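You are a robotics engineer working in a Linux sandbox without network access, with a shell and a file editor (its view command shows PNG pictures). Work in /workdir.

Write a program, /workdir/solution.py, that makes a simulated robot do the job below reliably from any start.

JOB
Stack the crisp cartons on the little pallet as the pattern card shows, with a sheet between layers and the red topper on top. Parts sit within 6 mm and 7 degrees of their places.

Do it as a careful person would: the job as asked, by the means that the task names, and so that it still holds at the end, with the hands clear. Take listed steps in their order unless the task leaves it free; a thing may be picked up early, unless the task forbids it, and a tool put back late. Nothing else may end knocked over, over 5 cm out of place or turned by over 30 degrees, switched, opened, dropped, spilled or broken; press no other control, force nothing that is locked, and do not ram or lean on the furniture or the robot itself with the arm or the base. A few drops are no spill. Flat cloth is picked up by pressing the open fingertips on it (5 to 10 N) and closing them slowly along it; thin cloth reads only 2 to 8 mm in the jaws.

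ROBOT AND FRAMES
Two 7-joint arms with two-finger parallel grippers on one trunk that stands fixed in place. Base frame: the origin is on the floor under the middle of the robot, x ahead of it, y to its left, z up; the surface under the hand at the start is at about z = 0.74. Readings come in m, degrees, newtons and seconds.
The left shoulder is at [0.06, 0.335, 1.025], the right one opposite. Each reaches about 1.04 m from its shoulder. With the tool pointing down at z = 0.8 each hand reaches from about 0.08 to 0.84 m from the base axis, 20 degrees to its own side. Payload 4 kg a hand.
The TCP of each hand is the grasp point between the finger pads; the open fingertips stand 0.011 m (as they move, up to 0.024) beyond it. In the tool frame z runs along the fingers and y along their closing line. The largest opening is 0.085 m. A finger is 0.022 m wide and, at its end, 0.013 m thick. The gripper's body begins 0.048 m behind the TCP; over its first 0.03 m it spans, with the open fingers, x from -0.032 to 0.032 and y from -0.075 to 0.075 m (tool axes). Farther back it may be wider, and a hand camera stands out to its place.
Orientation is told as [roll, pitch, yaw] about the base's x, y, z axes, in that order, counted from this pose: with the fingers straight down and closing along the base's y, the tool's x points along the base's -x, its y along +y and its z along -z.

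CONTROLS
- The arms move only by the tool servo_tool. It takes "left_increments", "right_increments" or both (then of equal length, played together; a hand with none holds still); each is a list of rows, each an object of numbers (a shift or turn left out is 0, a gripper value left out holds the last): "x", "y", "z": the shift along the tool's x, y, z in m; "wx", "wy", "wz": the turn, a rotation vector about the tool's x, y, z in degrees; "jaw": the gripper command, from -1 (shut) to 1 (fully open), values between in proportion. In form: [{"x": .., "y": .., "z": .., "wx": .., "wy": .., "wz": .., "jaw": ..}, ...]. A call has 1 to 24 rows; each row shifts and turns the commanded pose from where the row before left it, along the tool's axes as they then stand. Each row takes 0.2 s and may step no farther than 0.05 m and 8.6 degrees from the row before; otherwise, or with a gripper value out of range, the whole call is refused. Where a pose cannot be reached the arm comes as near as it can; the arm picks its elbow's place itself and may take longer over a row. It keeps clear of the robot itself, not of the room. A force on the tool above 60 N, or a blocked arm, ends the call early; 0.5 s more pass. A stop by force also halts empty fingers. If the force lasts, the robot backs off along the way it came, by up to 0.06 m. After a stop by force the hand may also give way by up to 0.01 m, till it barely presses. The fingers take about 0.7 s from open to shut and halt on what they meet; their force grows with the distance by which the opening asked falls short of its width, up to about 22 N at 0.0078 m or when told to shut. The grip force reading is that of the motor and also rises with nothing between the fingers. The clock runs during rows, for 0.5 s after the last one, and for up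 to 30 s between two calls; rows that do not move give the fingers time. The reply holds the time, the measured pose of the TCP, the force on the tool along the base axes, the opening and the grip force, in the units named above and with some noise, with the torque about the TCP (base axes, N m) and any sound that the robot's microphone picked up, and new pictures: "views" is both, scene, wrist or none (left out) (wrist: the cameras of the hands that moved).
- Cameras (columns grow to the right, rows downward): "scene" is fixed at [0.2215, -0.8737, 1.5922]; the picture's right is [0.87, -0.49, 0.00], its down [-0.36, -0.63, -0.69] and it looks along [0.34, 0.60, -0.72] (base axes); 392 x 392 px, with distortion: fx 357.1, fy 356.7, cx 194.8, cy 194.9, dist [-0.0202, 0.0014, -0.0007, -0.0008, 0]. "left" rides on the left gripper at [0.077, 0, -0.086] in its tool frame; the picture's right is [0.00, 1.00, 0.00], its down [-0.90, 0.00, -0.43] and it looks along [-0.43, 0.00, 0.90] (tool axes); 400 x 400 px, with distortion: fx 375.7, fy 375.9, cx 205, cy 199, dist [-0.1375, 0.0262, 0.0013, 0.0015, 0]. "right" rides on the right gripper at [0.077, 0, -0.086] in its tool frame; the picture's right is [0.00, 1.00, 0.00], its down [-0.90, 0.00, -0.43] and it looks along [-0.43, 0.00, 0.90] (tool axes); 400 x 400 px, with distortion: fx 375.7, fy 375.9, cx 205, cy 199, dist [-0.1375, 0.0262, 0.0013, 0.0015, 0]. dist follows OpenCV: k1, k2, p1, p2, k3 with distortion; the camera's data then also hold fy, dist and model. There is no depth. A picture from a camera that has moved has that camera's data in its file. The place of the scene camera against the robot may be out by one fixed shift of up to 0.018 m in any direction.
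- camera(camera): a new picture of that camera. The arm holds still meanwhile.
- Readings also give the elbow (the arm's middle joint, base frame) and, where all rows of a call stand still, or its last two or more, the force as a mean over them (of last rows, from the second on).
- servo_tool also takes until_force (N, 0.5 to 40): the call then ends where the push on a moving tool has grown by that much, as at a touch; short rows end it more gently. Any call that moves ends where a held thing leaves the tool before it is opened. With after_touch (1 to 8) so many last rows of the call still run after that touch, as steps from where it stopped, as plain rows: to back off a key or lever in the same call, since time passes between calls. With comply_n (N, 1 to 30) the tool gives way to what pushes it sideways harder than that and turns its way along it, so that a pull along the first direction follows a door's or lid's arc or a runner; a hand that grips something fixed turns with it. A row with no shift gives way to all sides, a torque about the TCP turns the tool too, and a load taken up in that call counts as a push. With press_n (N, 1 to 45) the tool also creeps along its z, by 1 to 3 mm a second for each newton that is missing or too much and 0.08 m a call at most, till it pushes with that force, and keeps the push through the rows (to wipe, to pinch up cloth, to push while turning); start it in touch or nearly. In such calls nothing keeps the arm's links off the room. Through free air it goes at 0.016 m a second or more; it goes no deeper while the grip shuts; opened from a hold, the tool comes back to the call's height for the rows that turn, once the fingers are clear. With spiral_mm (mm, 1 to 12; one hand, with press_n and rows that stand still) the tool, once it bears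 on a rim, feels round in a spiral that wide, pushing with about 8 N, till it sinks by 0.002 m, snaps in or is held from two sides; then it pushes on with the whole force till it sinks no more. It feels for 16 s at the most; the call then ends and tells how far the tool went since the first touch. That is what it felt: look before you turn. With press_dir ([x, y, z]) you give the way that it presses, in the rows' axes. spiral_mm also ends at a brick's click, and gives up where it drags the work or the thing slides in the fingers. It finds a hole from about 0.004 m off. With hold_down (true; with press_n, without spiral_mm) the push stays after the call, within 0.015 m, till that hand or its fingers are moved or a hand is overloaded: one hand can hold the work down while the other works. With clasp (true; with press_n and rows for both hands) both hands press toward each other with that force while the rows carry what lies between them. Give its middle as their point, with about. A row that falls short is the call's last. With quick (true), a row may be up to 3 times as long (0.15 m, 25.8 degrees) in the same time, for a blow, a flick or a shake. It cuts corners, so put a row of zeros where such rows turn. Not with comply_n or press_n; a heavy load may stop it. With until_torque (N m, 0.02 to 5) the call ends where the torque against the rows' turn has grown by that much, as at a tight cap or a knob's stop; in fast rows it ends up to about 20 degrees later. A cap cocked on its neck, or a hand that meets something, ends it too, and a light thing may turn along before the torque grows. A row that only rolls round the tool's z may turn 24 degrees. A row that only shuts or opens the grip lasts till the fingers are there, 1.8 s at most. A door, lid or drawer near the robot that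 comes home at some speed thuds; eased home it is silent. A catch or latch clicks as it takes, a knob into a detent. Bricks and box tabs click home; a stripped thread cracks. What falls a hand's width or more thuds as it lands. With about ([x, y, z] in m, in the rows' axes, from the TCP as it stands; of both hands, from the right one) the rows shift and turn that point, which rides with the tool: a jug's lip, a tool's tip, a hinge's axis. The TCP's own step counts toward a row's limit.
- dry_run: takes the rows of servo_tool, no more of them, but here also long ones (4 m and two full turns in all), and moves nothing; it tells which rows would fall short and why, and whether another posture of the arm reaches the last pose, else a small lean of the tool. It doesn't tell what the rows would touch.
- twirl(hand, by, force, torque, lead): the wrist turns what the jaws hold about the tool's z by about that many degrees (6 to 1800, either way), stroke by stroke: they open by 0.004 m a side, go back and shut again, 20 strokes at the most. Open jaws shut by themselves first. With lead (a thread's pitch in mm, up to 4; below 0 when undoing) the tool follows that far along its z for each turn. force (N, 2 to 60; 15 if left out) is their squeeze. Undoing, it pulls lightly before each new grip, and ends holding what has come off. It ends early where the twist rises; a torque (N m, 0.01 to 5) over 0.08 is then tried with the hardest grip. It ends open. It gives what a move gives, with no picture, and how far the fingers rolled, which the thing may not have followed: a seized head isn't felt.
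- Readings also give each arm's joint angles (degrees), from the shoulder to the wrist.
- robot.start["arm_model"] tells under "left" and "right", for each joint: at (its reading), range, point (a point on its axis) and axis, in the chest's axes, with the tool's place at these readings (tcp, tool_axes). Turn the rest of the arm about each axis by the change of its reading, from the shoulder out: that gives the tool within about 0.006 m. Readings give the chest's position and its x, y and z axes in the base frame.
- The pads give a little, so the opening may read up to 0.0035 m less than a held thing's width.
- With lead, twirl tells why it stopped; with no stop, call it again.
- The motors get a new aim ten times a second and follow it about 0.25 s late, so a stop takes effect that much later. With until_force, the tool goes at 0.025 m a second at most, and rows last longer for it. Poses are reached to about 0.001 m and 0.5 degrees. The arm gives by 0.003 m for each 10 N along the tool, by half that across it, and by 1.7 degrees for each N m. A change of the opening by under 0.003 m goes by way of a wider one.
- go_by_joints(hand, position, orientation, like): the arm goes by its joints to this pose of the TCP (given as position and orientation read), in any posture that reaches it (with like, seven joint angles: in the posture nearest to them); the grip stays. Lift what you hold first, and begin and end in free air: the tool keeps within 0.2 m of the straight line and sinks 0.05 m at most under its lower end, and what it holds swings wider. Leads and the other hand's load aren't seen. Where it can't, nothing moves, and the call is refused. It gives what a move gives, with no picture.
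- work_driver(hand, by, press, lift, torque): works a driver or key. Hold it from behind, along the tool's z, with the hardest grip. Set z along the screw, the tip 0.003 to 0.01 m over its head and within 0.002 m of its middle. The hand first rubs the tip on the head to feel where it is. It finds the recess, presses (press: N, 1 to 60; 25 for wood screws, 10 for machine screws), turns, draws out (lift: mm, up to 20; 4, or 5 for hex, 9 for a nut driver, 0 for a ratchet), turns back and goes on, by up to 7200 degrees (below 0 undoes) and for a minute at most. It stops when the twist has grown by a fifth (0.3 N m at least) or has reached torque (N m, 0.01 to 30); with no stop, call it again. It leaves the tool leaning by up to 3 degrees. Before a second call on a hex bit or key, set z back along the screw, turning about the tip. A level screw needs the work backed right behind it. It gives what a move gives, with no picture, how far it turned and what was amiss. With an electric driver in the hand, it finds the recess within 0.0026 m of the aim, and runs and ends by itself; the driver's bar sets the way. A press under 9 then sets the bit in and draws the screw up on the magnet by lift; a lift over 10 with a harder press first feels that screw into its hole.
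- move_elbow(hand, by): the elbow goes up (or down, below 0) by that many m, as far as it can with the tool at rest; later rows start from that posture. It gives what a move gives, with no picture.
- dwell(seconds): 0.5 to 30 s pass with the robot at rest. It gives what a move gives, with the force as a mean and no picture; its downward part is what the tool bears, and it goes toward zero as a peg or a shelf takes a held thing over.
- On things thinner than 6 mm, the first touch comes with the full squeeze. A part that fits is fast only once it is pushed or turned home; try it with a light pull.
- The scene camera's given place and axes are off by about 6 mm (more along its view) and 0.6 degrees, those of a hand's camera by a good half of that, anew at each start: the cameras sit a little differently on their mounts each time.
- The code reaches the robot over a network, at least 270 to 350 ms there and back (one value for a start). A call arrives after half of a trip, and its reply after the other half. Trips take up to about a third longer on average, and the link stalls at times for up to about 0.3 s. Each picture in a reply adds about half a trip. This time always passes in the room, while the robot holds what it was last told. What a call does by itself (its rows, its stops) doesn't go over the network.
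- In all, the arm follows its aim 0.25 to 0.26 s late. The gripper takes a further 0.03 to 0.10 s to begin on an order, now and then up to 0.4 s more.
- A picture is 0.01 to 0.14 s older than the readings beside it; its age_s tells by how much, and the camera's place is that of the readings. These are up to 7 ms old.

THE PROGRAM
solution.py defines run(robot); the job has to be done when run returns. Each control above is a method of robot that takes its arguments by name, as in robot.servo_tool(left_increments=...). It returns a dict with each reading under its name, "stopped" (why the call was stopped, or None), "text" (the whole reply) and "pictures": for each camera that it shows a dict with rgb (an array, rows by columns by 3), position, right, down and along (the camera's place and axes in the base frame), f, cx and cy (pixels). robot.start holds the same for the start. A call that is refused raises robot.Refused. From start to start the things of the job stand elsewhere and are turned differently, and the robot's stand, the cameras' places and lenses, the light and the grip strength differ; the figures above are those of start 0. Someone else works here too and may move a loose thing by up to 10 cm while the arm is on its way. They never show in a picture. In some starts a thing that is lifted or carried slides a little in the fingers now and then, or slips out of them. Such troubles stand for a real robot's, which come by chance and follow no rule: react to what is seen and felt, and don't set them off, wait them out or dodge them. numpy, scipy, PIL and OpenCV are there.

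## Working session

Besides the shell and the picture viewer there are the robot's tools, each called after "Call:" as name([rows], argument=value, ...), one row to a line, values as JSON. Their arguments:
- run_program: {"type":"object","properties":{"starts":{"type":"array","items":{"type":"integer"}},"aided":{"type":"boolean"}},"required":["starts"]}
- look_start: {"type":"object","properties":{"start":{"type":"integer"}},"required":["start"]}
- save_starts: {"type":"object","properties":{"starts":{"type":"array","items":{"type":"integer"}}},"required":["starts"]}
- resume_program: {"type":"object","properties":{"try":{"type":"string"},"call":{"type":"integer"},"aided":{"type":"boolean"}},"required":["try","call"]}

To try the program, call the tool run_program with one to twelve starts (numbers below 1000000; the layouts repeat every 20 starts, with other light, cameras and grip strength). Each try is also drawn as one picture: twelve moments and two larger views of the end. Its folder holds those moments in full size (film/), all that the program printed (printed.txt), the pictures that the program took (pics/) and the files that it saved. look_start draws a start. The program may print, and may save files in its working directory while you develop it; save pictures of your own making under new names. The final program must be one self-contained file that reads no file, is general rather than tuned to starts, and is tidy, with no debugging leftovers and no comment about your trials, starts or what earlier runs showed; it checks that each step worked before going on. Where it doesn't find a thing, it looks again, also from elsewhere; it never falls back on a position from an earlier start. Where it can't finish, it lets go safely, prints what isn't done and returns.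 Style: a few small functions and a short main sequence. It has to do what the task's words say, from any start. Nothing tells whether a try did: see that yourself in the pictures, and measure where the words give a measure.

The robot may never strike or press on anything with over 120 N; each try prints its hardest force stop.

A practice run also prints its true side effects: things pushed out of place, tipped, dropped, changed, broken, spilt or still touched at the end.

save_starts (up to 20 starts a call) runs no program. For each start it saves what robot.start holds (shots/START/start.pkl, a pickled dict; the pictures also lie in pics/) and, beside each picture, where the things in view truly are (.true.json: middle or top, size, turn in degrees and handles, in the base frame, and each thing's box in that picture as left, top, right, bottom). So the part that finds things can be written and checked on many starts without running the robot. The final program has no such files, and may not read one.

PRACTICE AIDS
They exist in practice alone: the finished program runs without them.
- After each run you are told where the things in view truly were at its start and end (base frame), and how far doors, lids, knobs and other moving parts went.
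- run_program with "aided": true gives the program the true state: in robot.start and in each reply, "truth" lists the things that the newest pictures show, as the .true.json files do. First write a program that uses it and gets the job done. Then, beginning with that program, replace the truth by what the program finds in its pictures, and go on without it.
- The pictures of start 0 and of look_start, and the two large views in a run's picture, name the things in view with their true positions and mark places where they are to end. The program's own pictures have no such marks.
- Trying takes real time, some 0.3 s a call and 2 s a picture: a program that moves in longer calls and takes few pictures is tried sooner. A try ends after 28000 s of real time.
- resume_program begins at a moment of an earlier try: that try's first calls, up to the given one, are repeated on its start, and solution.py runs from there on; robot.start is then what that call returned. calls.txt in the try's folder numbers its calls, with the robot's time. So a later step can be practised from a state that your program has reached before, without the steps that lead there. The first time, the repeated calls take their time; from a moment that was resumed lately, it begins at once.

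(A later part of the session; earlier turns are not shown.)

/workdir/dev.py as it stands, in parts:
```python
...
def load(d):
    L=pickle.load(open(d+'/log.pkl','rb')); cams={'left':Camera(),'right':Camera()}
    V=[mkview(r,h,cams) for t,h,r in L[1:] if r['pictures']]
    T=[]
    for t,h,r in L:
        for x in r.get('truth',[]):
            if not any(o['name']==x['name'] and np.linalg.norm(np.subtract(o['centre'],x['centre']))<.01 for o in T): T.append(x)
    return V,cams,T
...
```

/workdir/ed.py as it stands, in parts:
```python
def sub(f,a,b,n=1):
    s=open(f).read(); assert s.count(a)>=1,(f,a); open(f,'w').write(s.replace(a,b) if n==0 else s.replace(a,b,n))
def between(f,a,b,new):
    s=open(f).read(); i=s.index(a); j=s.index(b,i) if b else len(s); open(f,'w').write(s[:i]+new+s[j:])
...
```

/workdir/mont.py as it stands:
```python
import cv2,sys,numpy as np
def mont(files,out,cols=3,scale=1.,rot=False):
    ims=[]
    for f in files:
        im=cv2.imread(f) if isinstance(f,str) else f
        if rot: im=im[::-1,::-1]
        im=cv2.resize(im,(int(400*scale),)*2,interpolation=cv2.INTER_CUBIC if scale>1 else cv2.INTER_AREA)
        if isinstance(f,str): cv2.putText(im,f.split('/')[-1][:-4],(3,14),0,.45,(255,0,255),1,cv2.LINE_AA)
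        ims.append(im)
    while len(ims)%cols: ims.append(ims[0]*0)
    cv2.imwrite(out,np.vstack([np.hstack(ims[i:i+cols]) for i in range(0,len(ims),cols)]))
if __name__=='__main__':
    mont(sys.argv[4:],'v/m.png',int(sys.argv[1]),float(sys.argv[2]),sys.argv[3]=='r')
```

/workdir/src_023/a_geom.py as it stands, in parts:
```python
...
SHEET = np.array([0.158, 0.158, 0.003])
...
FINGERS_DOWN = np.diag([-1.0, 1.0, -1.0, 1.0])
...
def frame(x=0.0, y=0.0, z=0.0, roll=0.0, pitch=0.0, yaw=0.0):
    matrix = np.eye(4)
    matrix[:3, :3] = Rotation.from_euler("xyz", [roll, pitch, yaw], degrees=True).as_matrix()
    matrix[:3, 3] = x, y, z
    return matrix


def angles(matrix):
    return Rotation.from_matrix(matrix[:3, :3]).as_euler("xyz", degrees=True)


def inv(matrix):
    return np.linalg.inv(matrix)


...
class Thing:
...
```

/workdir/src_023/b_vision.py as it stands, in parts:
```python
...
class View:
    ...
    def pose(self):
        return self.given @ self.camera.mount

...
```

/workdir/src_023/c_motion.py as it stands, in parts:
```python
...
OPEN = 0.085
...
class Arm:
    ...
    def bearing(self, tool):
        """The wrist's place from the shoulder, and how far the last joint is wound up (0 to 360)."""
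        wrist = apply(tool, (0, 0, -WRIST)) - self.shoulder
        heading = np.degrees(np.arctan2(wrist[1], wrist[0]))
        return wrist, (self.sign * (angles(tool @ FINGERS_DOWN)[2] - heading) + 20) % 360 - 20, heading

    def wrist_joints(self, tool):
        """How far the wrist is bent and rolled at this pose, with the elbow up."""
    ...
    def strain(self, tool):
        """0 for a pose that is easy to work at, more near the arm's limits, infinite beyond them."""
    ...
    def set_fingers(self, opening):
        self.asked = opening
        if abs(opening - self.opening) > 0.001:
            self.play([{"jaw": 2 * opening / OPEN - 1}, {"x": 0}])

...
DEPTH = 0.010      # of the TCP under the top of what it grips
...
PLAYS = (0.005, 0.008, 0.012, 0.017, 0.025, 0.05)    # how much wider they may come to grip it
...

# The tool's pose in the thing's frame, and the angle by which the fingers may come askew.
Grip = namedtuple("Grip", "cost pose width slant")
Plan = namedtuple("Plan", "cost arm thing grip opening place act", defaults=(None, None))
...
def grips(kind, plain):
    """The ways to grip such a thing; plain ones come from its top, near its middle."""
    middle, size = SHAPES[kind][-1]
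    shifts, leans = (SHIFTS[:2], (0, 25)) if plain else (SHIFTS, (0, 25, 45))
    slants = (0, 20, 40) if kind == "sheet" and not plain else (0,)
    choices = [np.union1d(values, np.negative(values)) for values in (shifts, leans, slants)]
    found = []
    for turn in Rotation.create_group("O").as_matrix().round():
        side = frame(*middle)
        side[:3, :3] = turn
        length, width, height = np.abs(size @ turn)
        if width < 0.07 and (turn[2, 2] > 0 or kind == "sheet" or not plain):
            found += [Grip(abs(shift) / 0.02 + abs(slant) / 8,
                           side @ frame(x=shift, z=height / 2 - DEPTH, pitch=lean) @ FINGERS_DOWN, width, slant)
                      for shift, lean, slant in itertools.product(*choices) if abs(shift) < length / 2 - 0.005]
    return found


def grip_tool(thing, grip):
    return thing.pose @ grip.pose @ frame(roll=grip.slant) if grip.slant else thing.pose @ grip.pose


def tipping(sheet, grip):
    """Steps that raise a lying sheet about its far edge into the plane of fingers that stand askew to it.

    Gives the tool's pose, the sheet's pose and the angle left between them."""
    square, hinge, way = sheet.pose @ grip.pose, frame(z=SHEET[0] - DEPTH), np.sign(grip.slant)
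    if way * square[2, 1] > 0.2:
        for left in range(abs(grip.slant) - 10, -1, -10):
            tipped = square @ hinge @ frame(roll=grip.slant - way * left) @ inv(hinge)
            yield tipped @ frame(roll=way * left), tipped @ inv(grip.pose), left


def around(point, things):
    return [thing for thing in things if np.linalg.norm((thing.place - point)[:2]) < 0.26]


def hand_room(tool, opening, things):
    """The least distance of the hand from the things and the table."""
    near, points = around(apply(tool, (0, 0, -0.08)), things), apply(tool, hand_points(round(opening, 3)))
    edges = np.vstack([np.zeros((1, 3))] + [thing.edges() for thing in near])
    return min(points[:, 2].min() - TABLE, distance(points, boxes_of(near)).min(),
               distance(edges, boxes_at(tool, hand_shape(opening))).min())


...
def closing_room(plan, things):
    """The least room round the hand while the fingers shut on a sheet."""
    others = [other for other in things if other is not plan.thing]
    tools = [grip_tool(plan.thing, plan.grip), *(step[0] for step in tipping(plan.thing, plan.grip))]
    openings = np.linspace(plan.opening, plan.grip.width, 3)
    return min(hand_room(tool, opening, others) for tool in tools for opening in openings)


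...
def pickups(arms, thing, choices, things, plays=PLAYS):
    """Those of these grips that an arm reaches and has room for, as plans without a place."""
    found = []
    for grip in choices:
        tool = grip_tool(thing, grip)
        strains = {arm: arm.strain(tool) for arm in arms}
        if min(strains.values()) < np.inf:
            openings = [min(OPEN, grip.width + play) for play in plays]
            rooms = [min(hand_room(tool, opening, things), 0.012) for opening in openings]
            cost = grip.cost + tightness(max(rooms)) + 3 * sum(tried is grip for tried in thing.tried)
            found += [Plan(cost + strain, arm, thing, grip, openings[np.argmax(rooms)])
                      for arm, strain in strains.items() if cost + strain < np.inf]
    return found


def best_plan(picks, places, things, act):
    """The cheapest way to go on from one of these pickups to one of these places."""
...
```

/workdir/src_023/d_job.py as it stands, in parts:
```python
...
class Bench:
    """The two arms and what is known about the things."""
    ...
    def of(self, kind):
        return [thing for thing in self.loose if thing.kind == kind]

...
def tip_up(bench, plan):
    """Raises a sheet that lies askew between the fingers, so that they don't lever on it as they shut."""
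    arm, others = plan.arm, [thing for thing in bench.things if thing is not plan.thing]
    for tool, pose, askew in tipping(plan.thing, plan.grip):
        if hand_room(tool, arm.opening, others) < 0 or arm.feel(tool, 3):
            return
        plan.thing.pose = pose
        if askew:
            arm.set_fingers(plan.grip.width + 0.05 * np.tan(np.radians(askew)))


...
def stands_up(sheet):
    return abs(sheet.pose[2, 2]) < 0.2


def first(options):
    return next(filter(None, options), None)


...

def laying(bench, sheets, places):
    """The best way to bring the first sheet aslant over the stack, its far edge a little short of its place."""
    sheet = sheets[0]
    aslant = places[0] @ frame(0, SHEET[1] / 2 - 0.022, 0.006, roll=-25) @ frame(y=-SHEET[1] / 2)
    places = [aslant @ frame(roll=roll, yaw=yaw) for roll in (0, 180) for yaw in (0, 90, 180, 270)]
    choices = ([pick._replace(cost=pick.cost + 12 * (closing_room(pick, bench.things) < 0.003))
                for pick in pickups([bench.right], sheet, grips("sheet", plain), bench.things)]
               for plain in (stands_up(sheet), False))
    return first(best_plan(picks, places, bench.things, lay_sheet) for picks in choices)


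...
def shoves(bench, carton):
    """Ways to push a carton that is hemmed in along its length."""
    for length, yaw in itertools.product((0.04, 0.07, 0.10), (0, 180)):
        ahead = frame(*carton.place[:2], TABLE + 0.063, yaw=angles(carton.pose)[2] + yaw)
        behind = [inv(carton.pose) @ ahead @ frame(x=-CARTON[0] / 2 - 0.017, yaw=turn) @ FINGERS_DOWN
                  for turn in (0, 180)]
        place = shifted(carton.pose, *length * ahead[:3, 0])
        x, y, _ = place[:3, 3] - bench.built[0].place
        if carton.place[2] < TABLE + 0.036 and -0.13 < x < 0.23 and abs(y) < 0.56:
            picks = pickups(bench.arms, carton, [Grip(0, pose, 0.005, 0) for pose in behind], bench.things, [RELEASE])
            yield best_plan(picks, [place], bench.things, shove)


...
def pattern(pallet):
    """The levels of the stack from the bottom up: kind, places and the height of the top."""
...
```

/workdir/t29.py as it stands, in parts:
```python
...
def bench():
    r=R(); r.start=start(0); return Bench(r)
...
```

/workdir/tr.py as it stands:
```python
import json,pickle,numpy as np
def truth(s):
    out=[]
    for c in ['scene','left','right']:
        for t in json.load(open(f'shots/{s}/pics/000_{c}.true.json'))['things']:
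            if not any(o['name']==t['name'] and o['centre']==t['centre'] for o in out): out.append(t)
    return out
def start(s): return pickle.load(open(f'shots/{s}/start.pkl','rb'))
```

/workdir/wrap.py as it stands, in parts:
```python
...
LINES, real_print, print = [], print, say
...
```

```bash
cd /workdir; cat src/a_geom.py; cat wrap.py; cat build.py; ls runs | tail -20
```

```text
"""Stack the crisp cartons on the pallet as the pattern card shows.

Everything is found with the hand cameras: colours give rough places, and a fit of each thing's
edges gives exact ones (and the error of the cameras' mounts). Lengths are in m, angles in degrees.
"""
import itertools
from collections import namedtuple
from contextlib import suppress
from functools import lru_cache, partial

import cv2
import numpy as np
from scipy import ndimage
from scipy.optimize import differential_evolution, linear_sum_assignment
from scipy.spatial.transform import Rotation

TABLE = 0.74
CARTON = np.array([0.1036, 0.0494, 0.066])
SHEET = np.array([0.158, 0.158, 0.003])
PALLET_HEIGHT = 0.032
RACK_HEIGHT = 0.04
TOPPER_PLATE = 0.0203
TOPPER_HEIGHT = 0.071
SKIRT = 0.0185    # how far the topper slips down over the top layer

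# The pattern card: pinwheels of four, bottom to top; the middle one is mirrored.
LAYERS = (("orange", 1), ("green", -1), ("blue", 1))
COLOURS = tuple(colour for colour, _ in LAYERS)
PINWHEEL = (0.0275, 0.0548)

# Boxes (middle, size) in each thing's own frame.
SHAPES = {colour: [((0, 0, 0), CARTON)] for colour in COLOURS}
SHAPES["sheet"] = [((0, 0, 0), SHEET)]
SHAPES["pallet"] = [((0, 0.0355 * i, 0), (0.170, 0.028, 0)) for i in range(-2, 3)]
SHAPES["rack"] = [((0, y, RACK_HEIGHT / 2), (0.16, 0.006, RACK_HEIGHT)) for y in (-0.035, -0.025, 0.025, 0.035)]
SHAPES["topper"] = [((0, 0, TOPPER_PLATE / 2), (0.172, 0.172, TOPPER_PLATE)),
                    ((0, 0, (TOPPER_HEIGHT + TOPPER_PLATE) / 2),
                     (0.140, 0.014, TOPPER_HEIGHT - TOPPER_PLATE))]

FINGERS_DOWN = np.diag([-1.0, 1.0, -1.0, 1.0])


# ---------------------------------------------------------------- geometry

def frame(x=0.0, y=0.0, z=0.0, roll=0.0, pitch=0.0, yaw=0.0):
    matrix = np.eye(4)
    matrix[:3, :3] = Rotation.from_euler("xyz", [roll, pitch, yaw], degrees=True).as_matrix()
    matrix[:3, 3] = x, y, z
    return matrix


def angles(matrix):
    return Rotation.from_matrix(matrix[:3, :3]).as_euler("xyz", degrees=True)


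def inv(matrix):
    return np.linalg.inv(matrix)


def apply(matrix, points):
    return np.asarray(points) @ matrix[:3, :3].T + matrix[:3, 3]


def nudged(matrix, twist):
    """The frame after a shift and a turn (radians) along its own axes."""
    step = frame(*twist[:3])
    step[:3, :3] = Rotation.from_rotvec(twist[3:]).as_matrix()
    return matrix @ step


def shifted(matrix, x=0.0, y=0.0, z=0.0):
    return frame(x, y, z) @ matrix


def backed(tool, way):
    return tool @ frame(z=-way)


def boxes_at(pose, shape):
    """Boxes as (frame, half size)."""
    boxes = []
    for middle, size in shape:
        at = pose.copy()
        at[:3, 3] = apply(pose, middle)
        boxes.append((at, np.array(size) / 2))
    return boxes


def box_edges(shape, spacing):
    """Short pieces of all edges of these boxes: middles, spans and the ways their faces look."""
    middles, spans, faces = [], [], []
    for middle, size in shape:
        for axis in np.flatnonzero(size):
            count = int(np.ceil(size[axis] / spacing))
            steps = [np.unique([-side / 2, side / 2]) for side in size]
            steps[axis] = ((np.arange(count) + 0.5) / count - 0.5) * size[axis]
            for point in itertools.product(*steps):
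                middles.append(np.add(middle, point))
                spans.append(np.eye(3)[axis] * size[axis] / count)
                faces.append(np.where(np.less(point, 0), -1, 1) * (np.arange(3) != axis))
    return np.array(middles), np.array(spans), np.array(faces)


def box_faces(size, spacing):
    """Patches of a box's faces: their middles, and their outward normals times their areas."""
    middles, areas = [], []
    for axis, side in itertools.product(range(3), (-1, 1)):
        counts = np.where(np.arange(3) == axis, 1, np.ceil(np.divide(size, spacing)))
        steps = [((np.arange(count) + 0.5) / count - 0.5) * length for count, length in zip(counts, size)]
        steps[axis] = [side * size[axis] / 2]
        middles += itertools.product(*steps)
        areas += [side * np.eye(3)[axis] * np.prod(size / counts) / size[axis]] * int(counts.prod())
    return np.array(middles), np.array(areas)


def distance(points, boxes):
    """Distance of each point from the nearest box, below zero inside."""
    nearest = np.full(np.shape(points)[:-1], 1.0)
    for at, half in boxes:
        out = np.abs((points - at[:3, 3]) @ at[:3, :3]) - half
        gap = np.linalg.norm(np.maximum(out, 0), axis=-1) + np.minimum(out.max(-1), 0)
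        nearest = np.minimum(nearest, gap)
    return nearest


def hidden(eye, points, boxes, grow):
    """Which points lie behind one of the boxes, seen from the eye."""
    result = np.zeros(len(points), bool)
    rays = points - eye
    end = 1 - 4 * max(grow, 0) / np.linalg.norm(rays, axis=1)
    for at, half in boxes:
        start = ((eye - at[:3, 3]) @ at[:3, :3])[:, None]
        rate = at[:3, :3].T @ rays.T + 1e-12
        reach = np.maximum(half + grow, 0)[:, None]
        one, other = (-reach - start) / rate, (reach - start) / rate
        enter, leave = np.minimum(one, other).max(0), np.maximum(one, other).min(0)
        result |= (enter < leave) & (enter < end) & (leave > 0)
    return result


def fingertip(opening):
    """How far the fingertips stand beyond the TCP."""
    return np.sqrt(0.0575 ** 2 - (opening / 2 - 0.0055) ** 2) - 0.033


def finger_shape(opening):
    tip, shape = fingertip(opening), []
    for side in (-1, 1):
        shape += [((0, side * (opening / 2 + 0.0065), tip - 0.019), (0.022, 0.013, 0.038)),
                  ((0, side * (opening / 2 + 0.018), tip - 0.067), (0.038, 0.032, 0.054))]
    return shape


def hand_shape(opening):
    return finger_shape(opening) + [
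        ((0, 0, -0.095), (0.076, 0.130, 0.070)),        # gripper body
        ((0, 0, -0.240), (0.096, 0.096, 0.240)),        # wrist
        ((0.072, 0, -0.096), (0.064, 0.036, 0.048)),    # camera
        ((0.060, 0, -0.152), (0.040, 0.096, 0.036)),    # housing above the camera
        ((-0.048, 0, -0.100), (0.024, 0.030, 0.040))]   # plug


EDGES = {kind: box_edges(shape, 0.012) for kind, shape in SHAPES.items()}


class Thing:
    def __init__(self, kind, pose):
        self.kind, self.pose = kind, pose
        self.shape = SHAPES[kind]
        self.tried = []    # the grips that have been tried on it

    @property
    def place(self):
        return self.pose[:3, 3]

    def boxes(self):
        return boxes_at(self.pose, self.shape)

    def edges(self):
        return apply(self.pose, EDGES[self.kind][0])


def boxes_of(things, but=None):
    return [box for thing in things if thing is not but for box in thing.boxes()]



# ================================================================ development only
import pickle, time, warnings
warnings.simplefilter('ignore')
np.set_printoptions(precision=1, suppress=True, linewidth=200)
MAX_MISHAPS, MAX_CLOCK, VIEW_CAP = 5, 2200, 20
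LOG, STATE = [], {"truth": [], "clock": 0, "n": 0, "t0": time.time()}


CHAOS, STOP = None, 'False'
RNG = None


def chaos(plan):
    STATE["drop"] = None
    if CHAOS is None:
        return False
    kind = plan.thing.kind
    count = STATE.setdefault("drops", [])
    if plan.act.__name__ != 'set_aside' and eval(CHAOS):
        count.append(kind)
        return True


class Spy:
    def __init__(self, robot):
        self.robot, self.start, self.Refused = robot, robot.start, robot.Refused

    def __getattr__(self, name):
        def call(**k):
            key = next((x for x in k if x.endswith("_increments")), None)
            if STATE.get("drop") is not None and name == "servo_tool" and len(k[key]) > 2:
                rows = [dict(x) for x in k[key]]
                if STATE["drop"] < len(rows):
                    rows[STATE["drop"]]["jaw"] = min(1, 2 * (STATE["width"] + 0.022) / OPEN - 1)
                    rows = (rows + [{"x": 0}] * 3)[:min(23, STATE["drop"] + 3)]
                    k[key] = rows + [{"jaw": 2 * STATE["asked"] / OPEN - 1}]
                    say("  !! test drop in row", STATE["drop"])
                    STATE["drop"] = None
                else:
                    STATE["drop"] -= len(rows)
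            r = getattr(self.robot, name)(**k)
            STATE["n"] += 1
            STATE["clock"] = r.get("clock", STATE["clock"])
            if r.get("pictures"):
                STATE["truth"] = r.get("truth", [])
            LOG.append((STATE["n"], name, k, r))
            side = "left" if "left_increments" in k or k.get("hand") == "left" else "right"
            if (r.get("stopped") and "as much as" not in r["stopped"]) or r.get("heard"):
                say("  !!", side, r.get("stopped"), r.get("heard"), r[side + "_position"], r[side + "_grip_width"])
            j = r.get(side + "_joint angles")
            if name == "go_by_joints":
                say("  by joints", side, j)
            if j and STATE["n"] > STATE.get("warned", -99) + 20 and (j[1] < 0 or abs(j[0]) > 120 or abs(j[2]) > 150 or abs(j[6]) > 172 or j[3] > 143):
                STATE["warned"] = STATE["n"]
                say("  joints", side, j, r[side + "_position"])
            return r
        return call


def say(*a):
    LINES.append(" ".join(map(str, ("[%d %.0fs]" % (STATE["n"], STATE["clock"]), *a))))
    if str(a[0]).startswith(("Mishap", "Not", "The", "end", "  !!")):
        real_print(LINES[-1][:150])


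LINES, real_print, print = [], print, say


def true_error(thing):
    def kind(t):
        w = t["name"].split()
        return w[0] if w[-1] == "carton" else w[-1]
    c = [t for t in STATE["truth"] if kind(t) == thing.kind]
    if not c:
        return None
    t = min(c, key=lambda t: np.linalg.norm(thing.place - t["centre"]))
    p = apply(thing.pose, (0, 0, {"topper": TOPPER_HEIGHT / 2, "pallet": -0.016}.get(thing.kind, 0)))
    per = 90 if thing.kind == "sheet" else 180
    return np.r_[(p - t["centre"]) * 1e3, (angles(thing.pose)[2] - t["yaw"] + per / 2) % per - per / 2, t["tilt"]]


def traced():
    g = globals()
    real = dict(g)

    def locate_(thing, views, others, freedom=resting, **k):
        before = thing.pose
        share = real["locate"](thing, views, others, freedom, **k) if "spread" not in k or True else 0
        if len(views) <= 2:
            e = inv(before) @ thing.pose
            say("   locate", thing.kind, freedom.__name__, "%.2f" % share, "moved", e[:3, 3] * 1e3, angles(e), "err", true_error(thing))
            LOG.append((STATE["n"], "locate", dict(kind=thing.kind, before=before, after=thing.pose, share=share, free=freedom.__name__,
                        others=[(o.kind, o.pose) for o in others if o is not thing], n=len(views), mount=views[0].camera.mount, grey=views[0].camera.grey), None))
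        return share
    g["locate"] = lambda thing, views, others, freedom=resting, spread=None: locate_(thing, views, others, freedom, **({"spread": spread} if spread else {}))

    def pick_up_(bench, plan):
        say("pick", plan.thing.kind, plan.arm.side, "cost %.1f" % plan.cost, plan.thing.place * 1e3, "->", plan.place[:3, 3] * 1e3, plan.act.__name__, "grip", plan.grip.cost, plan.grip.slant, angles(grip_tool(plan.thing, plan.grip) @ FINGERS_DOWN), angles(plan.place @ plan.grip.pose @ FINGERS_DOWN), plan.opening)
        real["pick_up"](bench, plan)
        if chaos(plan):
            STATE["drop"] = int(RNG.integers(3, 18) if plan.thing.kind == "sheet" else RNG.integers(3, 15))
            STATE["width"], STATE["asked"] = plan.arm.opening, plan.arm.asked
        say("   held", plan.arm.opening, plan.arm.reading[plan.arm.side + "_gripper_force"])
    g["pick_up"] = pick_up_

    def let_go_(arm, opening):
        STATE["drop"] = None
        real["let_go"](arm, opening)
    g["let_go"] = let_go_

    def follow_(thing, then, pose_then, now):
        before = thing.pose
        alike = real["follow_slide"](thing, then, pose_then, now)
        e = inv(before) @ thing.pose
        say("   follow", thing.kind, "%.2f" % alike, "moved", e[:3, 3] * 1e3, angles(e), "err", true_error(thing))
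        LOG.append((STATE["n"], "follow", dict(kind=thing.kind, before=before, after=thing.pose, then=pose_then, mount=now.camera.mount, grey=now.camera.grey), None))
        return alike
    g["follow_slide"] = follow_

    def shove_(bench, plan):
        say("shove", plan.thing.kind, plan.arm.side, plan.thing.place * 1e3, "->", plan.place[:3, 3] * 1e3)
        real["shove"](bench, plan)
    shove_.__name__ = "shove"
    g["shove"] = shove_

    def move_(bench, candidates, places):
        t0 = time.time()
        LOG.append((STATE["n"], "state", dict(built=[(t.kind, t.pose) for t in bench.built], loose=[(t.kind, t.pose) for t in bench.loose], level=bench.level), None))
        plan = real["next_move"](bench, candidates, places)
        say("planned in %.0f s" % (time.time() - t0))
        return plan
    g["next_move"] = move_

    def sits_(plan, things):
        ok = real["sits_well"](plan, things)
        thing, pose = plan.thing, plan.arm.taken[1]
        say("   sits", thing.kind, ok, "err", true_error(Thing(thing.kind, pose)))
        return ok
    g["sits_well"] = sits_

    def recover_(bench):
        STATE["mishaps"] = STATE.get("mishaps", 0) + 1
        if STATE["mishaps"] > MAX_MISHAPS or STATE["clock"] > MAX_CLOCK:
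            raise Unfinished("development cap")
        real["recover"](bench)
    g["recover"] = recover_

    update = Bench.update

    def update_(self, views):
        update(self, views)
        if self.missing() and len(views) > VIEW_CAP and self.built:
            raise Unfinished("development cap: %s" % self.missing())
        say("update: missing", self.missing(), " ".join("%s%d,%d,%d/%d%s" % (t.kind[0], *t.place * 1e3, angles(t.pose)[2], "" if t.pose[2, 2] > .999 else "T%d" % np.degrees(np.arccos(t.pose[2, 2]))) for t in self.loose) if self.missing() or self.built else "",
            [(a.camera.mount[:3, 3] * 1e3, angles(a.camera.mount)) for a in self.arms] if not self.built else "")
    Bench.update = update_

    level = Bench.settle_level

    def level_(self, things, top):
        say("LEVEL done", things[0].kind, [true_error(t) for t in things], "real %.0f" % (time.time() - STATE["t0"]))
        level(self, things, top)
        if eval(STOP):
            raise Unfinished("development stop")
    Bench.settle_level = level_


real_run = run
RESTORE = None


def restore(self):
    R = RESTORE
    built = [Thing(k, np.array(p)) for k, p in R["built"]]
    self.loose = [Thing(k, np.array(p)) for k, p in R["loose"]] + built
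    for arm in self.arms:
        arm.camera.mount, arm.camera.greys = np.array(R["mount"][arm.side]), [np.array(R["grey"][arm.side])] * 8
        arm.asked = arm.opening
    pallet = frame(*built[0].place, yaw=angles(built[0].pose)[2] % 180 - 90)
    stop = globals()["STOP"]
    globals()["STOP"] = "False"
    self.settle_level(built[:1], built[0].place[2])
    self.built.append(built[1]); self.loose.remove(built[1])
    rest = built[2:]
    for kind, places, top in pattern(pallet):
        if rest:
            self.settle_level(rest[:len(places)], top); rest = rest[len(places):]
    globals()["STOP"] = stop
    if R["recover"]:
        self.loose = [t for t in self.loose if t.kind != "sheet"]
        recover(self)
    return pallet


def run(robot):
    global RNG, SEED
    if RESTORE:
        robot.start["pictures"] = {h: {"position": apply(frame(*robot.start[h + "_position"], *robot.start[h + "_orientation"]) @ FINGERS_DOWN, p)} for h, p in RESTORE["place"].items()}
    SEED = 0 if RESTORE else int(robot.start['pictures']['scene']['rgb'].sum())
    RNG = np.random.default_rng(SEED)
    traced()
    if RESTORE:
        Bench.first_look = restore
    try:
        real_run(Spy(robot))
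    finally:
        pickle.dump(LOG, open("log.pkl", "wb"))
        open("full.txt", "w").write("\n".join(LINES))
        say("end, real %.0f" % (time.time() - STATE["t0"]))
import glob,sys
s=''.join(open(f).read() for f in sorted(glob.glob('/workdir/src/[a-z]_*.py')))
if 'dev' in sys.argv: s+=open('/workdir/wrap.py').read()+''.join('\n'+a for a in sys.argv[2:])+'\n'
open('/workdir/solution.py','w').write(s); compile(s,'solution.py','exec'); print(s.count('\n'),'lines')
038_start3354
039_start821
039_start823
039_start826
039_start828
039_start830
039_start835
039_start838
040_start840
040_start842
040_start844
040_start845
040_start847
040_start849
040_start851
040_start852
040_start853
040_start856
040_start857
040_start859
```

```bash
cd /workdir; export OMP_NUM_THREADS=1; nproc; tail -30 runs/040_start849/full.txt | cut -c1-260; echo; tail -30 runs/040_start852/full.txt | cut -c1-260; ls runs/040_start849
```

```text
1
[417 1094s]    locate green resting 0.98 moved [-0.1  0.1  0. ] [0.  0.  0.1] err [ 0.2 -0.2  0.  -0.1  0. ]
[417 1094s]    locate green resting 1.00 moved [-0.1 -0.1  0. ] [0.  0.  0.1] err [-0.8 -0.1  0.   0.1  0. ]
[417 1094s] LEVEL done green [array([-0.3,  0.4,  0. , -0.1,  0. ]), array([ 0.2,  0.5,  0. , -0.1,  0. ]), array([ 0.2, -0.2,  0. , -0.1,  0. ]), array([-0.8, -0.1,  0. ,  0.1,  0. ])] real 1425
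[417 1094s] planned in 22 s
[417 1094s] Mishap: no way was found to bring a sheet part
[445 1191s] update: missing {} b422,220,773/89 b422,80,773/90 b424,-472,773/95 b317,-288,772/83 t582,-370,739/18 s583,-150,781/0 
[451 1214s]    locate green resting 0.98 moved [-0.1 -0.1  0. ] [0.  0.  0.1] err [-0.5  0.5  0.  -0.1  0. ]
[451 1214s]    locate green resting 0.98 moved [-0.   0.1  0. ] [0.  0.  0.1] err [ 0.   0.5  0.  -0.1  0. ]
[451 1214s]    locate green resting 0.98 moved [0.1 0.2 0. ] [0.  0.  0.1] err [ 0.  -0.2  0.  -0.1  0. ]
[451 1214s]    locate green resting 1.00 moved [-0.1 -0.1  0. ] [0.  0.  0.1] err [-1.  -0.1  0.   0.1  0. ]
[451 1214s] LEVEL done green [array([-0.5,  0.5,  0. , -0.1,  0. ]), array([ 0. ,  0.5,  0. , -0.1,  0. ]), array([ 0. , -0.2,  0. , -0.1,  0. ]), array([-1. , -0.1,  0. ,  0.1,  0. ])] real 1550
[451 1214s] planned in 55 s
[451 1214s] Mishap: no way was found to bring a sheet part
[479 1320s] update: missing {} b422,220,773/89 b422,80,773/90 b424,-472,773/95 b317,-289,772/84 t582,-370,739/18 s583,-150,781/0 
[485 1344s]    locate green resting 0.97 moved [-0.1  0.1  0. ] [0. 0. 0.] err [-0.5  0.6  0.  -0.2  0. ]
[485 1344s]    locate green resting 0.99 moved [ 0.1 -0.1  0. ] [ 0.   0.  -0.1] err [-0.   0.6  0.  -0.1  0. ]
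[485 1344s]    locate green resting 0.98 moved [0.2 0.2 0. ] [0.  0.  0.1] err [-0.  -0.1  0.  -0.2  0. ]
[485 1344s]    locate green resting 0.99 moved [-0.2 -0.1  0. ] [0.  0.  0.1] err [-1.   0.   0.   0.1  0. ]
[485 1344s] LEVEL done green [array([-0.5,  0.6,  0. , -0.2,  0. ]), array([-0. ,  0.6,  0. , -0.1,  0. ]), array([-0. , -0.1,  0. , -0.2,  0. ]), array([-1. ,  0. ,  0. ,  0.1,  0. ])] real 1745
[485 1344s] planned in 31 s
[485 1344s] Mishap: no way was found to bring a sheet part
[513 1448s] update: missing {} b422,220,773/89 b422,80,773/90 b424,-472,773/95 b317,-288,772/83 t582,-370,739/18 s583,-150,781/0 
[519 1471s]    locate green resting 0.99 moved [-0.2  0.1  0. ] [ 0.  0. -0.] err [-0.7  0.5  0.  -0.1  0. ]
[519 1471s]    locate green resting 0.96 moved [ 0.2 -0.1  0. ] [0.  0.  0.2] err [-0.1  0.6  0.  -0.   0. ]
[519 1471s]    locate green resting 0.98 moved [0.3 0.1 0. ] [0.  0.  0.1] err [-0.1 -0.1  0.  -0.3  0. ]
[519 1471s]    locate green resting 1.00 moved [-0.2 -0.4  0. ] [0.  0.  0.1] err [-1.1 -0.1  0.   0.1  0. ]
[519 1471s] LEVEL done green [array([-0.7,  0.5,  0. , -0.1,  0. ]), array([-0.1,  0.6,  0. , -0. ,  0. ]), array([-0.1, -0.1,  0. , -0.3,  0. ]), array([-1.1, -0.1,  0. ,  0.1,  0. ])] real 1905
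[519 1471s] planned in 36 s
[519 1471s] Mishap: no way was found to bring a sheet part
[519 1471s] Not done, because development cap: the levels sheet, blue, topper

[476 1153s]    locate green resting 0.98 moved [-0.1  0.1  0. ] [0.  0.  0.1] err [-0.  -0.1  0.   0.1  0. ]
[476 1153s]    locate green resting 0.97 moved [0.1 0.1 0. ] [0. 0. 0.] err [-0.4  0.2  0.   0.3  0. ]
[476 1153s] LEVEL done green [array([-0.1, -0.6,  0. , -0.1,  0. ]), array([-0.7, -0.3,  0. ,  0.2,  0. ]), array([-0. , -0.1,  0. ,  0.1,  0. ]), array([-0.4,  0.2,  0. ,  0.3,  0. ])] real 1622
[476 1153s] planned in 49 s
[476 1153s] Mishap: no way was found to bring a sheet part
[504 1251s] update: missing {} b359,202,772/78 b377,-495,772/86 b370,35,773/96 b273,-360,772/79 t544,-413,740/57 s541,-272,776/45T7 
[510 1275s]    locate green resting 0.99 moved [0.1 0.2 0. ] [0. 0. 0.] err [ 0.  -0.4  0.  -0.   0. ]
[510 1275s]    locate green resting 0.97 moved [0.4 0.4 0. ] [0. 0. 0.] err [-0.5  0.1  0.   0.2  0. ]
[510 1275s]    locate green resting 0.95 moved [-0.   0.1  0. ] [0.  0.  0.2] err [ 0.  -0.   0.   0.2  0. ]
[510 1275s]    locate green resting 0.97 moved [-0.   0.1  0. ] [ 0.   0.  -0.1] err [-0.3  0.2  0.   0.3  0. ]
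[510 1275s] LEVEL done green [array([ 0. , -0.4,  0. , -0. ,  0. ]), array([-0.5,  0.1,  0. ,  0.2,  0. ]), array([ 0. , -0. ,  0. ,  0.2,  0. ]), array([-0.3,  0.2,  0. ,  0.3,  0. ])] real 1810
[510 1275s] planned in 25 s
[510 1275s] Mishap: no way was found to bring a sheet part
[538 1370s] update: missing {} b359,202,772/79 b377,-495,772/86 b370,35,773/96 b273,-360,772/79 t544,-413,740/57 s541,-273,776/45T7 
[544 1393s]    locate green resting 0.99 moved [ 0.1 -0.1  0. ] [ 0.   0.  -0.1] err [-0.  -0.4  0.  -0.   0. ]
[544 1393s]    locate green resting 0.95 moved [-0.1  0.3  0. ] [0.  0.  0.2] err [-0.6  0.1  0.   0.2  0. ]
[544 1393s]    locate green resting 0.96 moved [-0.1 -0.3  0. ] [ 0.   0.  -0.1] err [0.1 0.1 0.  0.1 0. ]
[544 1393s]    locate green resting 0.99 moved [0.3 0.  0. ] [0.  0.  0.1] err [-0.2  0.3  0.   0.4  0. ]
[544 1393s] LEVEL done green [array([-0. , -0.4,  0. , -0. ,  0. ]), array([-0.6,  0.1,  0. ,  0.2,  0. ]), array([0.1, 0.1, 0. , 0.1, 0. ]), array([-0.2,  0.3,  0. ,  0.4,  0. ])] real 1961
[544 1393s] planned in 19 s
[544 1393s] Mishap: no way was found to bring a sheet part
[572 1486s] update: missing {} b359,202,772/79 b377,-495,772/86 b370,35,773/96 b273,-360,772/79 t544,-413,740/57 s541,-273,776/45T7 
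[578 1508s]    locate green resting 1.00 moved [0.3 0.1 0. ] [ 0.   0.  -0.1] err [-0.1 -0.6  0.  -0.1  0. ]
[578 1508s]    locate green resting 0.99 moved [ 0.4 -0.1  0. ] [0. 0. 0.] err [-0.7 -0.1  0.   0.2  0. ]
[578 1508s]    locate green resting 0.96 moved [ 0.2 -0.   0. ] [ 0.   0.  -0.1] err [-0.1 -0.1  0.   0.1  0. ]
[578 1508s]    locate green resting 0.98 moved [0.  0.3 0. ] [0. 0. 0.] err [-0.4  0.1  0.   0.3  0. ]
[578 1508s] LEVEL done green [array([-0.1, -0.6,  0. , -0.1,  0. ]), array([-0.7, -0.1,  0. ,  0.2,  0. ]), array([-0.1, -0.1,  0. ,  0.1,  0. ]), array([-0.4,  0.1,  0. ,  0.3,  0. ])] real 2088
[578 1508s] planned in 19 s
[578 1508s] Mishap: no way was found to bring a sheet part
[578 1508s] Not done, because development cap: the levels sheet, blue, topper
calls.txt
film
film.png
full.txt
log.pkl
pics
printed.txt
solution.py
```

View /workdir/runs/040_start849/film.png

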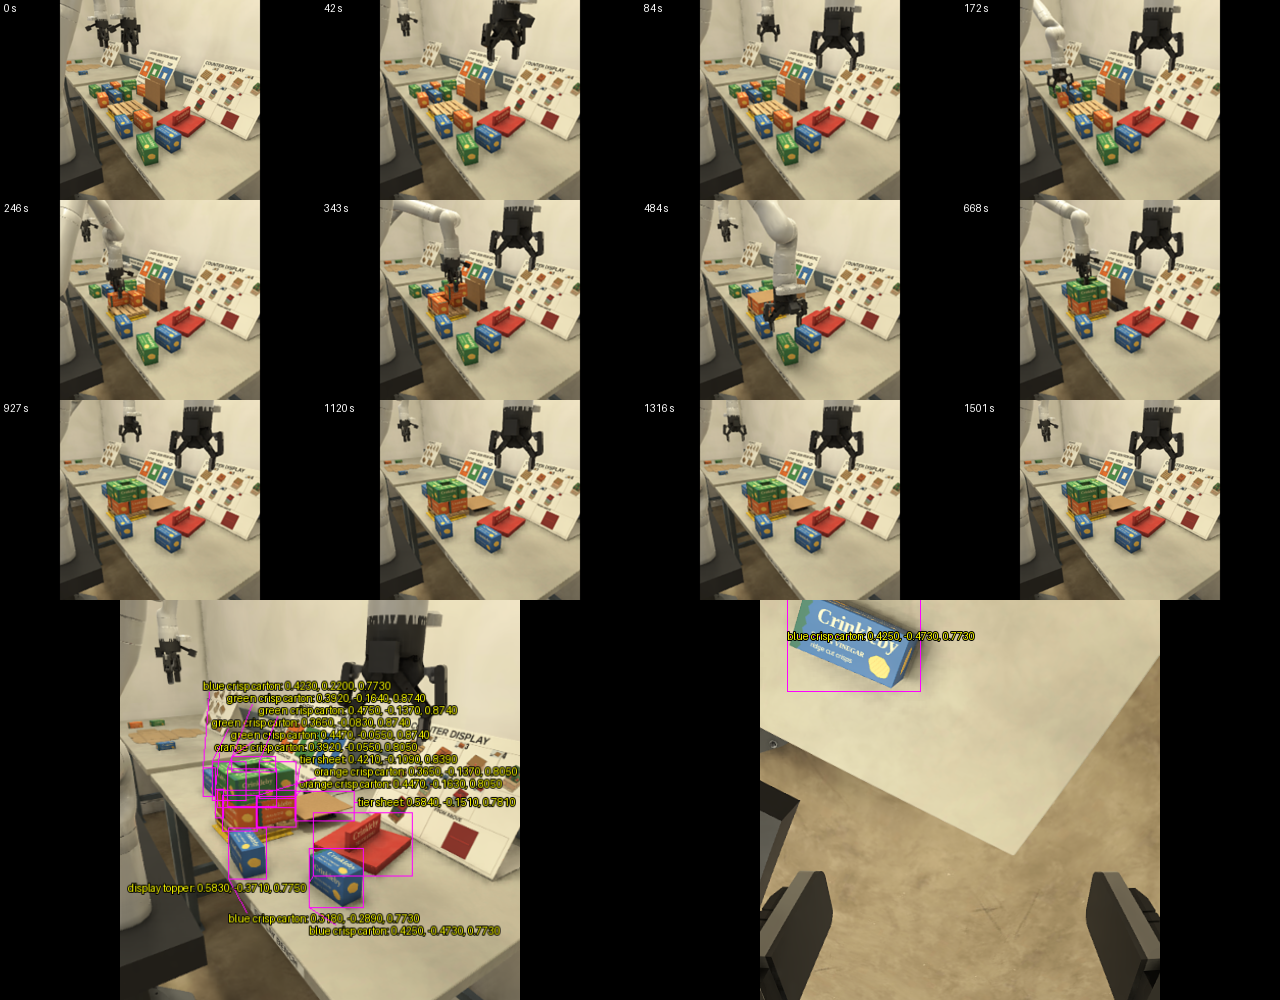

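```bash
cd /workdir; export OMP_NUM_THREADS=1; cat > t57.py <<'E'
from dev import *
from tr import start
np.set_printoptions(precision=1,suppress=True,linewidth=200)
class Rob: start=start(0)
def bench_at(d,c):
    L=pickle.load(open('runs/%s/log.pkl'%d,'rb'))
    S=[k for n,name,k,r in L if name=='state' and n<=c]
    state=S[-1]
    b=Bench(Rob); b.built=[Thing(*x) for x in state['built']]; b.loose=[Thing(*x) for x in state['loose']]; b.level=state['level']
    pal=frame(*b.built[0].place,yaw=angles(b.built[0].pose)[2]%180-90)
    lv=list(pattern(pal)); pl=lv[3 if b.level>.88 else 1][1]
    return b,pl,state
if __name__=='__main__':
  keep={}
  for d,c in [('040_start849',451),('040_start852',510)]:
    b,pl,state=bench_at(d,c); keep[d]=state
    sheet=min(b.of('sheet'),key=lambda t:np.linalg.norm(t.place-pl[0][:3,3]))
    print(d,sheet.place*1e3,angles(sheet.pose),[(t.kind,t.place*1e3,angles(t.pose)[2]) for t in b.built[:2]])
    arm=b.right
    picks=pickups([arm],sheet,grips('sheet',False),b.things)
    print(len(picks),'picks')
    for p in sorted(picks,key=lambda p:p.cost)[:10]:
        T=grip_tool(sheet,p.grip); print('  %.1f'%p.cost,p.grip.cost,p.grip.slant,T[:3,3]*1e3,T[:3,2]*100,T[:3,0]*100,p.opening)
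    # room only
    ok=[]
    for g in grips('sheet',False):
        T=grip_tool(sheet,g)
        r=max(hand_room(T,min(OPEN,g.width+p),b.things) for p in PLAYS)
        if r>0.0013: ok.append((g,T,r))
    print(len(ok),'with room')
    for g,T,r in ok[:400]:
        tilt=np.degrees(np.arccos(-T[2,2]))
        if tilt<76:
          w,wind,_=arm.bearing(T)
          print('  ',g.slant,T[:3,3]*1e3,T[:3,2]*100,T[:3,0]*100,'tilt %.0f room %.1f reach %.0f wind %.0f'%(tilt,r*1e3,np.linalg.norm(w)*1e3,wind),arm.wrist_joints(T), arm.strain(T), b.left.strain(T))
  pickle.dump(keep,open('keep.pkl','wb'))
E
time python3 t57.py 2>&1 | cut -c1-220 | head -90
```

```text
<string>:85: RuntimeWarning: invalid value encountered in arccos
040_start849 [ 583.3 -150.4  781.5] [0.1 0.3 0.1] [('pallet', array([ 419.6, -109.5,  772. ]), np.float64(90.06373850034305)), ('rack', array([ 594.6, -109.6,  740. ]), np.float64(90.03214427374988))]
0 picks
0 with room
040_start852 [ 541.8 -273.   776.8] [ 5.1 -4.9 45. ] [('pallet', array([ 369.7, -159.7,  772. ]), np.float64(90.05149042089553)), ('rack', array([ 544.7, -159.6,  740. ]), np.float64(90.06115910195511))]
2 picks
  14.0 8.6 40 [ 543.4 -174.   789.1] [  0.2 -68.1 -73.3] [100.    0.5  -0.2] 0.053000000000000005
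  14.0 5.25 20 [ 629.4 -262.7  777.8] [  0.3 -89.  -45.6] [100.    0.5  -0.2] 0.028
13 with room
   20 [ 629.4 -262.7  777.8] [-31.8 -83.5 -44.8] [ 94.1 -33.5  -4.4] tilt 63 room 1.5 reach 754 wind 226 [nan nan] inf inf
   20 [ 629.4 -262.7  777.8] [  0.3 -89.  -45.6] [100.    0.5  -0.2] tilt 63 room 2.4 reach 675 wind 211 [95.9 46. ] 6.868421125569649 6.867790044966498
   20 [ 618.8 -252.3  779.2] [-31.8 -83.5 -44.8] [ 94.1 -33.5  -4.4] tilt 63 room 2.8 reach 749 wind 227 [nan nan] inf inf
   20 [ 610.2 -243.9  780.2] [-66.2 -62.  -42. ] [ 71.  -69.8  -8.9] tilt 65 room 2.3 reach 815 wind 245 [nan nan] inf inf
   20 [ 610.2 -243.9  780.2] [-31.8 -83.5 -44.8] [ 94.1 -33.5  -4.4] tilt 63 room 3.5 reach 745 wind 228 [nan nan] inf inf
   20 [ 600.3 -234.1  781.5] [-31.8 -83.5 -44.8] [ 94.1 -33.5  -4.4] tilt 63 room 2.3 reach 741 wind 229 [nan nan] inf 7.987080007428123
   -20 [ 600.3 -234.1  781.5] [-31.8 -83.5 -44.8] [-94.1  33.5   4.4] tilt 63 room 2.3 reach 741 wind 49 [nan nan] inf inf
   -20 [ 610.2 -243.9  780.2] [-31.8 -83.5 -44.8] [-94.1  33.5   4.4] tilt 63 room 3.5 reach 745 wind 48 [nan nan] inf inf
   -20 [ 610.2 -243.9  780.2] [-66.2 -62.  -42. ] [-71.   69.8   8.9] tilt 65 room 2.3 reach 815 wind 65 [nan nan] inf inf
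   -20 [ 618.8 -252.3  779.2] [-31.8 -83.5 -44.8] [-94.1  33.5   4.4] tilt 63 room 2.8 reach 749 wind 47 [nan nan] inf inf
   -20 [ 629.4 -262.7  777.8] [  0.3 -89.  -45.6] [-100.    -0.5    0.2] tilt 63 room 2.4 reach 675 wind 31 [ 95.9 134. ] inf inf
   -20 [ 629.4 -262.7  777.8] [-31.8 -83.5 -44.8] [-94.1  33.5   4.4] tilt 63 room 1.5 reach 754 wind 46 [nan nan] inf inf
   40 [ 543.4 -174.   789.1] [  0.2 -68.1 -73.3] [100.    0.5  -0.2] tilt 43 room 1.5 reach 610 wind 217 [80.4 52.3] 3.1959446716104107 3.1944744887601852
real	2m46.673s
user	2m45.152s
sys	0m0.472s
```

```bash
cd /workdir; export OMP_NUM_THREADS=1; cat ed.py; cat > e70.py <<'E'
from ed import *
sub(C,'''# The tool's pose in the thing's frame, and the angle by which the fingers may come askew.
Grip = namedtuple("Grip", "cost pose width slant")''','''# How the fingers may come askew to a fallen sheet: by an angle, and off their middle, to hook one under its edge.
SLANTS = ((0, 0), (20, 0), (40, 0), (20, 0.03), (40, 0.03), (55, 0.029))

# The pose of a grip is the tool's, in the thing's frame.
Grip = namedtuple("Grip", "cost pose width slant offset", defaults=(0, 0))''')
sub(C,'''    slants = (0, 20, 40) if kind == "sheet" and not plain else (0,)
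    choices = [np.union1d(values, np.negative(values)) for values in (shifts, leans, slants)]
''','''    slants = SLANTS if kind == "sheet" and not plain else SLANTS[:1]
    choices = [np.unique([*values, *np.negative(values)], axis=0) for values in (shifts, leans, slants)]
''')
sub(C,'''            found += [Grip(abs(shift) / 0.02 + abs(slant) / 8,
                           side @ frame(x=shift, z=height / 2 - DEPTH, pitch=lean) @ FINGERS_DOWN, width, slant)
                      for shift, lean, slant in itertools.product(*choices) if abs(shift) < length / 2 - 0.005]''',
'''            found += [Grip(abs(shift) / 0.02 + abs(slant[0]) / 8 + abs(slant[1]) / 0.015,
                           side @ frame(x=shift, z=height / 2 - DEPTH, pitch=lean) @ FINGERS_DOWN, width, *slant)
                      for shift, lean, slant in itertools.product(*choices) if abs(shift) < length / 2 - 0.005]''')
between(C,'def grip_tool(','def around(','''def grip_tool(thing, grip):
    square = thing.pose @ grip.pose
    return square @ frame(roll=grip.slant) @ frame(y=grip.offset) if grip.slant else square


def comes_from_above(sheet, grip):
    return np.sign(grip.slant) * (sheet.pose @ grip.pose)[2, 1] > 0.2


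def tipping(sheet, grip):
    """Steps that raise a lying sheet about its far edge into the plane of fingers that stand askew to it.

    Gives the tool's pose, the sheet's pose and the opening that is needed there."""
    square, hinge, way = sheet.pose @ grip.pose, frame(z=SHEET[0] - DEPTH), np.sign(grip.slant)
    if comes_from_above(sheet, grip):
        for left in np.linspace(abs(grip.slant), 0, round(abs(grip.slant) / 10) + 1)[1:]:
            tipped = square @ hinge @ frame(roll=grip.slant - way * left) @ inv(hinge)
            offset = grip.offset * (left > 0)
            opening = min(OPEN, grip.width + 0.05 * np.tan(np.radians(left)) + 2 * abs(offset))
            yield tipped @ frame(roll=way * left) @ frame(y=offset), tipped @ inv(grip.pose), opening


''')
sub(C,"min(OPEN, grip.width + play) for play in plays]","min(OPEN, grip.width + 2 * abs(grip.offset) + play) for play in plays]")
sub(D,'''    for tool, pose, askew in tipping(plan.thing, plan.grip):''','''    for tool, pose, opening in tipping(plan.thing, plan.grip):''')
sub(D,'''        if askew:
            arm.set_fingers(plan.grip.width + 0.05 * np.tan(np.radians(askew)))''','''        if opening > plan.grip.width:
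            arm.set_fingers(opening)''')
sub(D,'''    choices = ([pick._replace(cost=pick.cost + 12 * (closing_room(pick, bench.things) < 0.003))
                for pick in pickups([bench.right], sheet, grips("sheet", plain), bench.things)]
               for plain in (stands_up(sheet), False))
    return first(best_plan(picks, places, bench.things, lay_sheet) for picks in choices)
''','''    return first(best_plan(sheet_pickups(bench, sheet, plain), places, bench.things, lay_sheet)
                 for plain in (stands_up(sheet), False))
''')
sub(D,'''def laying(bench''','''def sheet_pickups(bench, sheet, plain):
    choices = [grip for grip in grips("sheet", plain) if comes_from_above(sheet, grip) or not grip.offset]
    return [pick._replace(cost=pick.cost + 12 * (closing_room(pick, bench.things) < 0.003))
            for pick in pickups([bench.right], sheet, choices, bench.things)]


def laying(bench''')
sub(D,"Grip(0, pose, 0.005, 0)","Grip(0, pose, 0.005)")
sub(W,"plan.grip.slant, angles","plan.grip.slant, plan.grip.offset, angles")
E
python3 e70.py; cat dev.py | head -20; cat > t58.py <<'E'
from t57 import *
import sys
for a in sys.argv[1:]:
    d,c=a.split(':'); b,pl,state=bench_at(d,int(c))
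    sheet=min(b.of('sheet'),key=lambda t:np.linalg.norm(t.place-pl[0][:3,3]))
    t0=time.time(); plan=laying(b,[sheet],pl)
    print(d,c,sheet.place*1e3,sheet.pose[:3,2]*100,'%.0fs'%(time.time()-t0))
    if plan:
        grip=plan.grip; T=grip_tool(sheet,grip)
        print('  cost %.1f'%plan.cost,'%.1f'%grip.cost,grip.slant,grip.offset,T[:3,3]*1e3,T[:3,2]*100,plan.opening,'room %.1f %.1f'%(hand_room(T,plan.opening,[t for t in b.things if t is not sheet])*1e3,closing_room(plan,b.things)*1e3),[(s[0][:3,3]*1e3,round(s[2],3)) for s in tipping(sheet,grip)])
E
time python3 t58.py 040_start849:451 040_start852:510 2>&1 | cut -c1-400
```

```text
def sub(f,a,b,n=1):
    s=open(f).read(); assert s.count(a)>=1,(f,a); open(f,'w').write(s.replace(a,b) if n==0 else s.replace(a,b,n))
def between(f,a,b,new):
    s=open(f).read(); i=s.index(a); j=s.index(b,i) if b else len(s); open(f,'w').write(s[:i]+new+s[j:])
A,B,C,D=['/workdir/src/'+x for x in('a_geom.py','b_vision.py','c_motion.py','d_job.py')]
W='/workdir/wrap.py'
import pickle,glob,time,sys
for f in sorted(glob.glob('/workdir/src/[abcd]_*.py')): exec(open(f).read())
from mont import mont
Camera.__init__.__defaults__=((.0768,0,-.085),)
def mkview(r,h,cams):
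    return View(r['pictures'][h],cams[h],frame(*r[h+'_position'],*r[h+'_orientation'])@FINGERS_DOWN,r[h+'_grip_width'])
def load(d):
    L=pickle.load(open(d+'/log.pkl','rb')); cams={'left':Camera(),'right':Camera()}
    V=[mkview(r,h,cams) for t,h,r in L[1:] if r['pictures']]
    T=[]
    for t,h,r in L:
        for x in r.get('truth',[]):
            if not any(o['name']==x['name'] and np.linalg.norm(np.subtract(o['centre'],x['centre']))<.01 for o in T): T.append(x)
    return V,cams,T
def kindof(t):
    w=t['name'].split()
    return w[0] if w[-1]=='carton' else w[-1]
def err(th,T):
    c=[t for t in T if kindof(t)==th.kind]
    t=min(c,key=lambda t:np.linalg.norm(th.place[:2]-t['centre'][:2]))
040_start849 451 [ 583.3 -150.4  781.5] [  0.5  -0.2 100. ] 32s
  cost 20.2 9.5 -55.0 -0.029 [ 597.5 -195.7  798. ] [ -0.5  57.5 -81.8] 0.085 room 17.0 8.2 [(array([ 597.6, -193.8,  821.5]), 0.085), (array([ 597.7, -188.2,  844.5]), 0.085), (array([ 597.8, -179.1,  866.3]), 0.085), (array([ 597.9, -166.5,  886.4]), np.float64(0.078)), (array([ 598. , -151. ,  904.2]), np.float64(0.069)), (array([ 598. , -156.5,  902.6]), np.float64(0.003))]
040_start852 510 [ 541.8 -273.   776.8] [  0.3 -12.4  99.2] 26s
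  cost 20.8 9.5 -55.0 -0.029 [ 500.  -297.2  790.6] [ 40.2  50.6 -76.4] 0.085 room 6.1 5.7 [(array([ 501.4, -298.7,  814.2]), 0.085), (array([ 505.4, -297.6,  837.5]), 0.085), (array([ 512. , -293.8,  859.9]), 0.085), (array([ 520.9, -287.4,  880.9]), np.float64(0.078)), (array([ 531.9, -278.6,  899.8]), np.float64(0.069)), (array([ 528. , -282.3,  897.8]), np.float64(0.003))]
real	0m59.715s
user	0m59.168s
sys	0m0.352s
```

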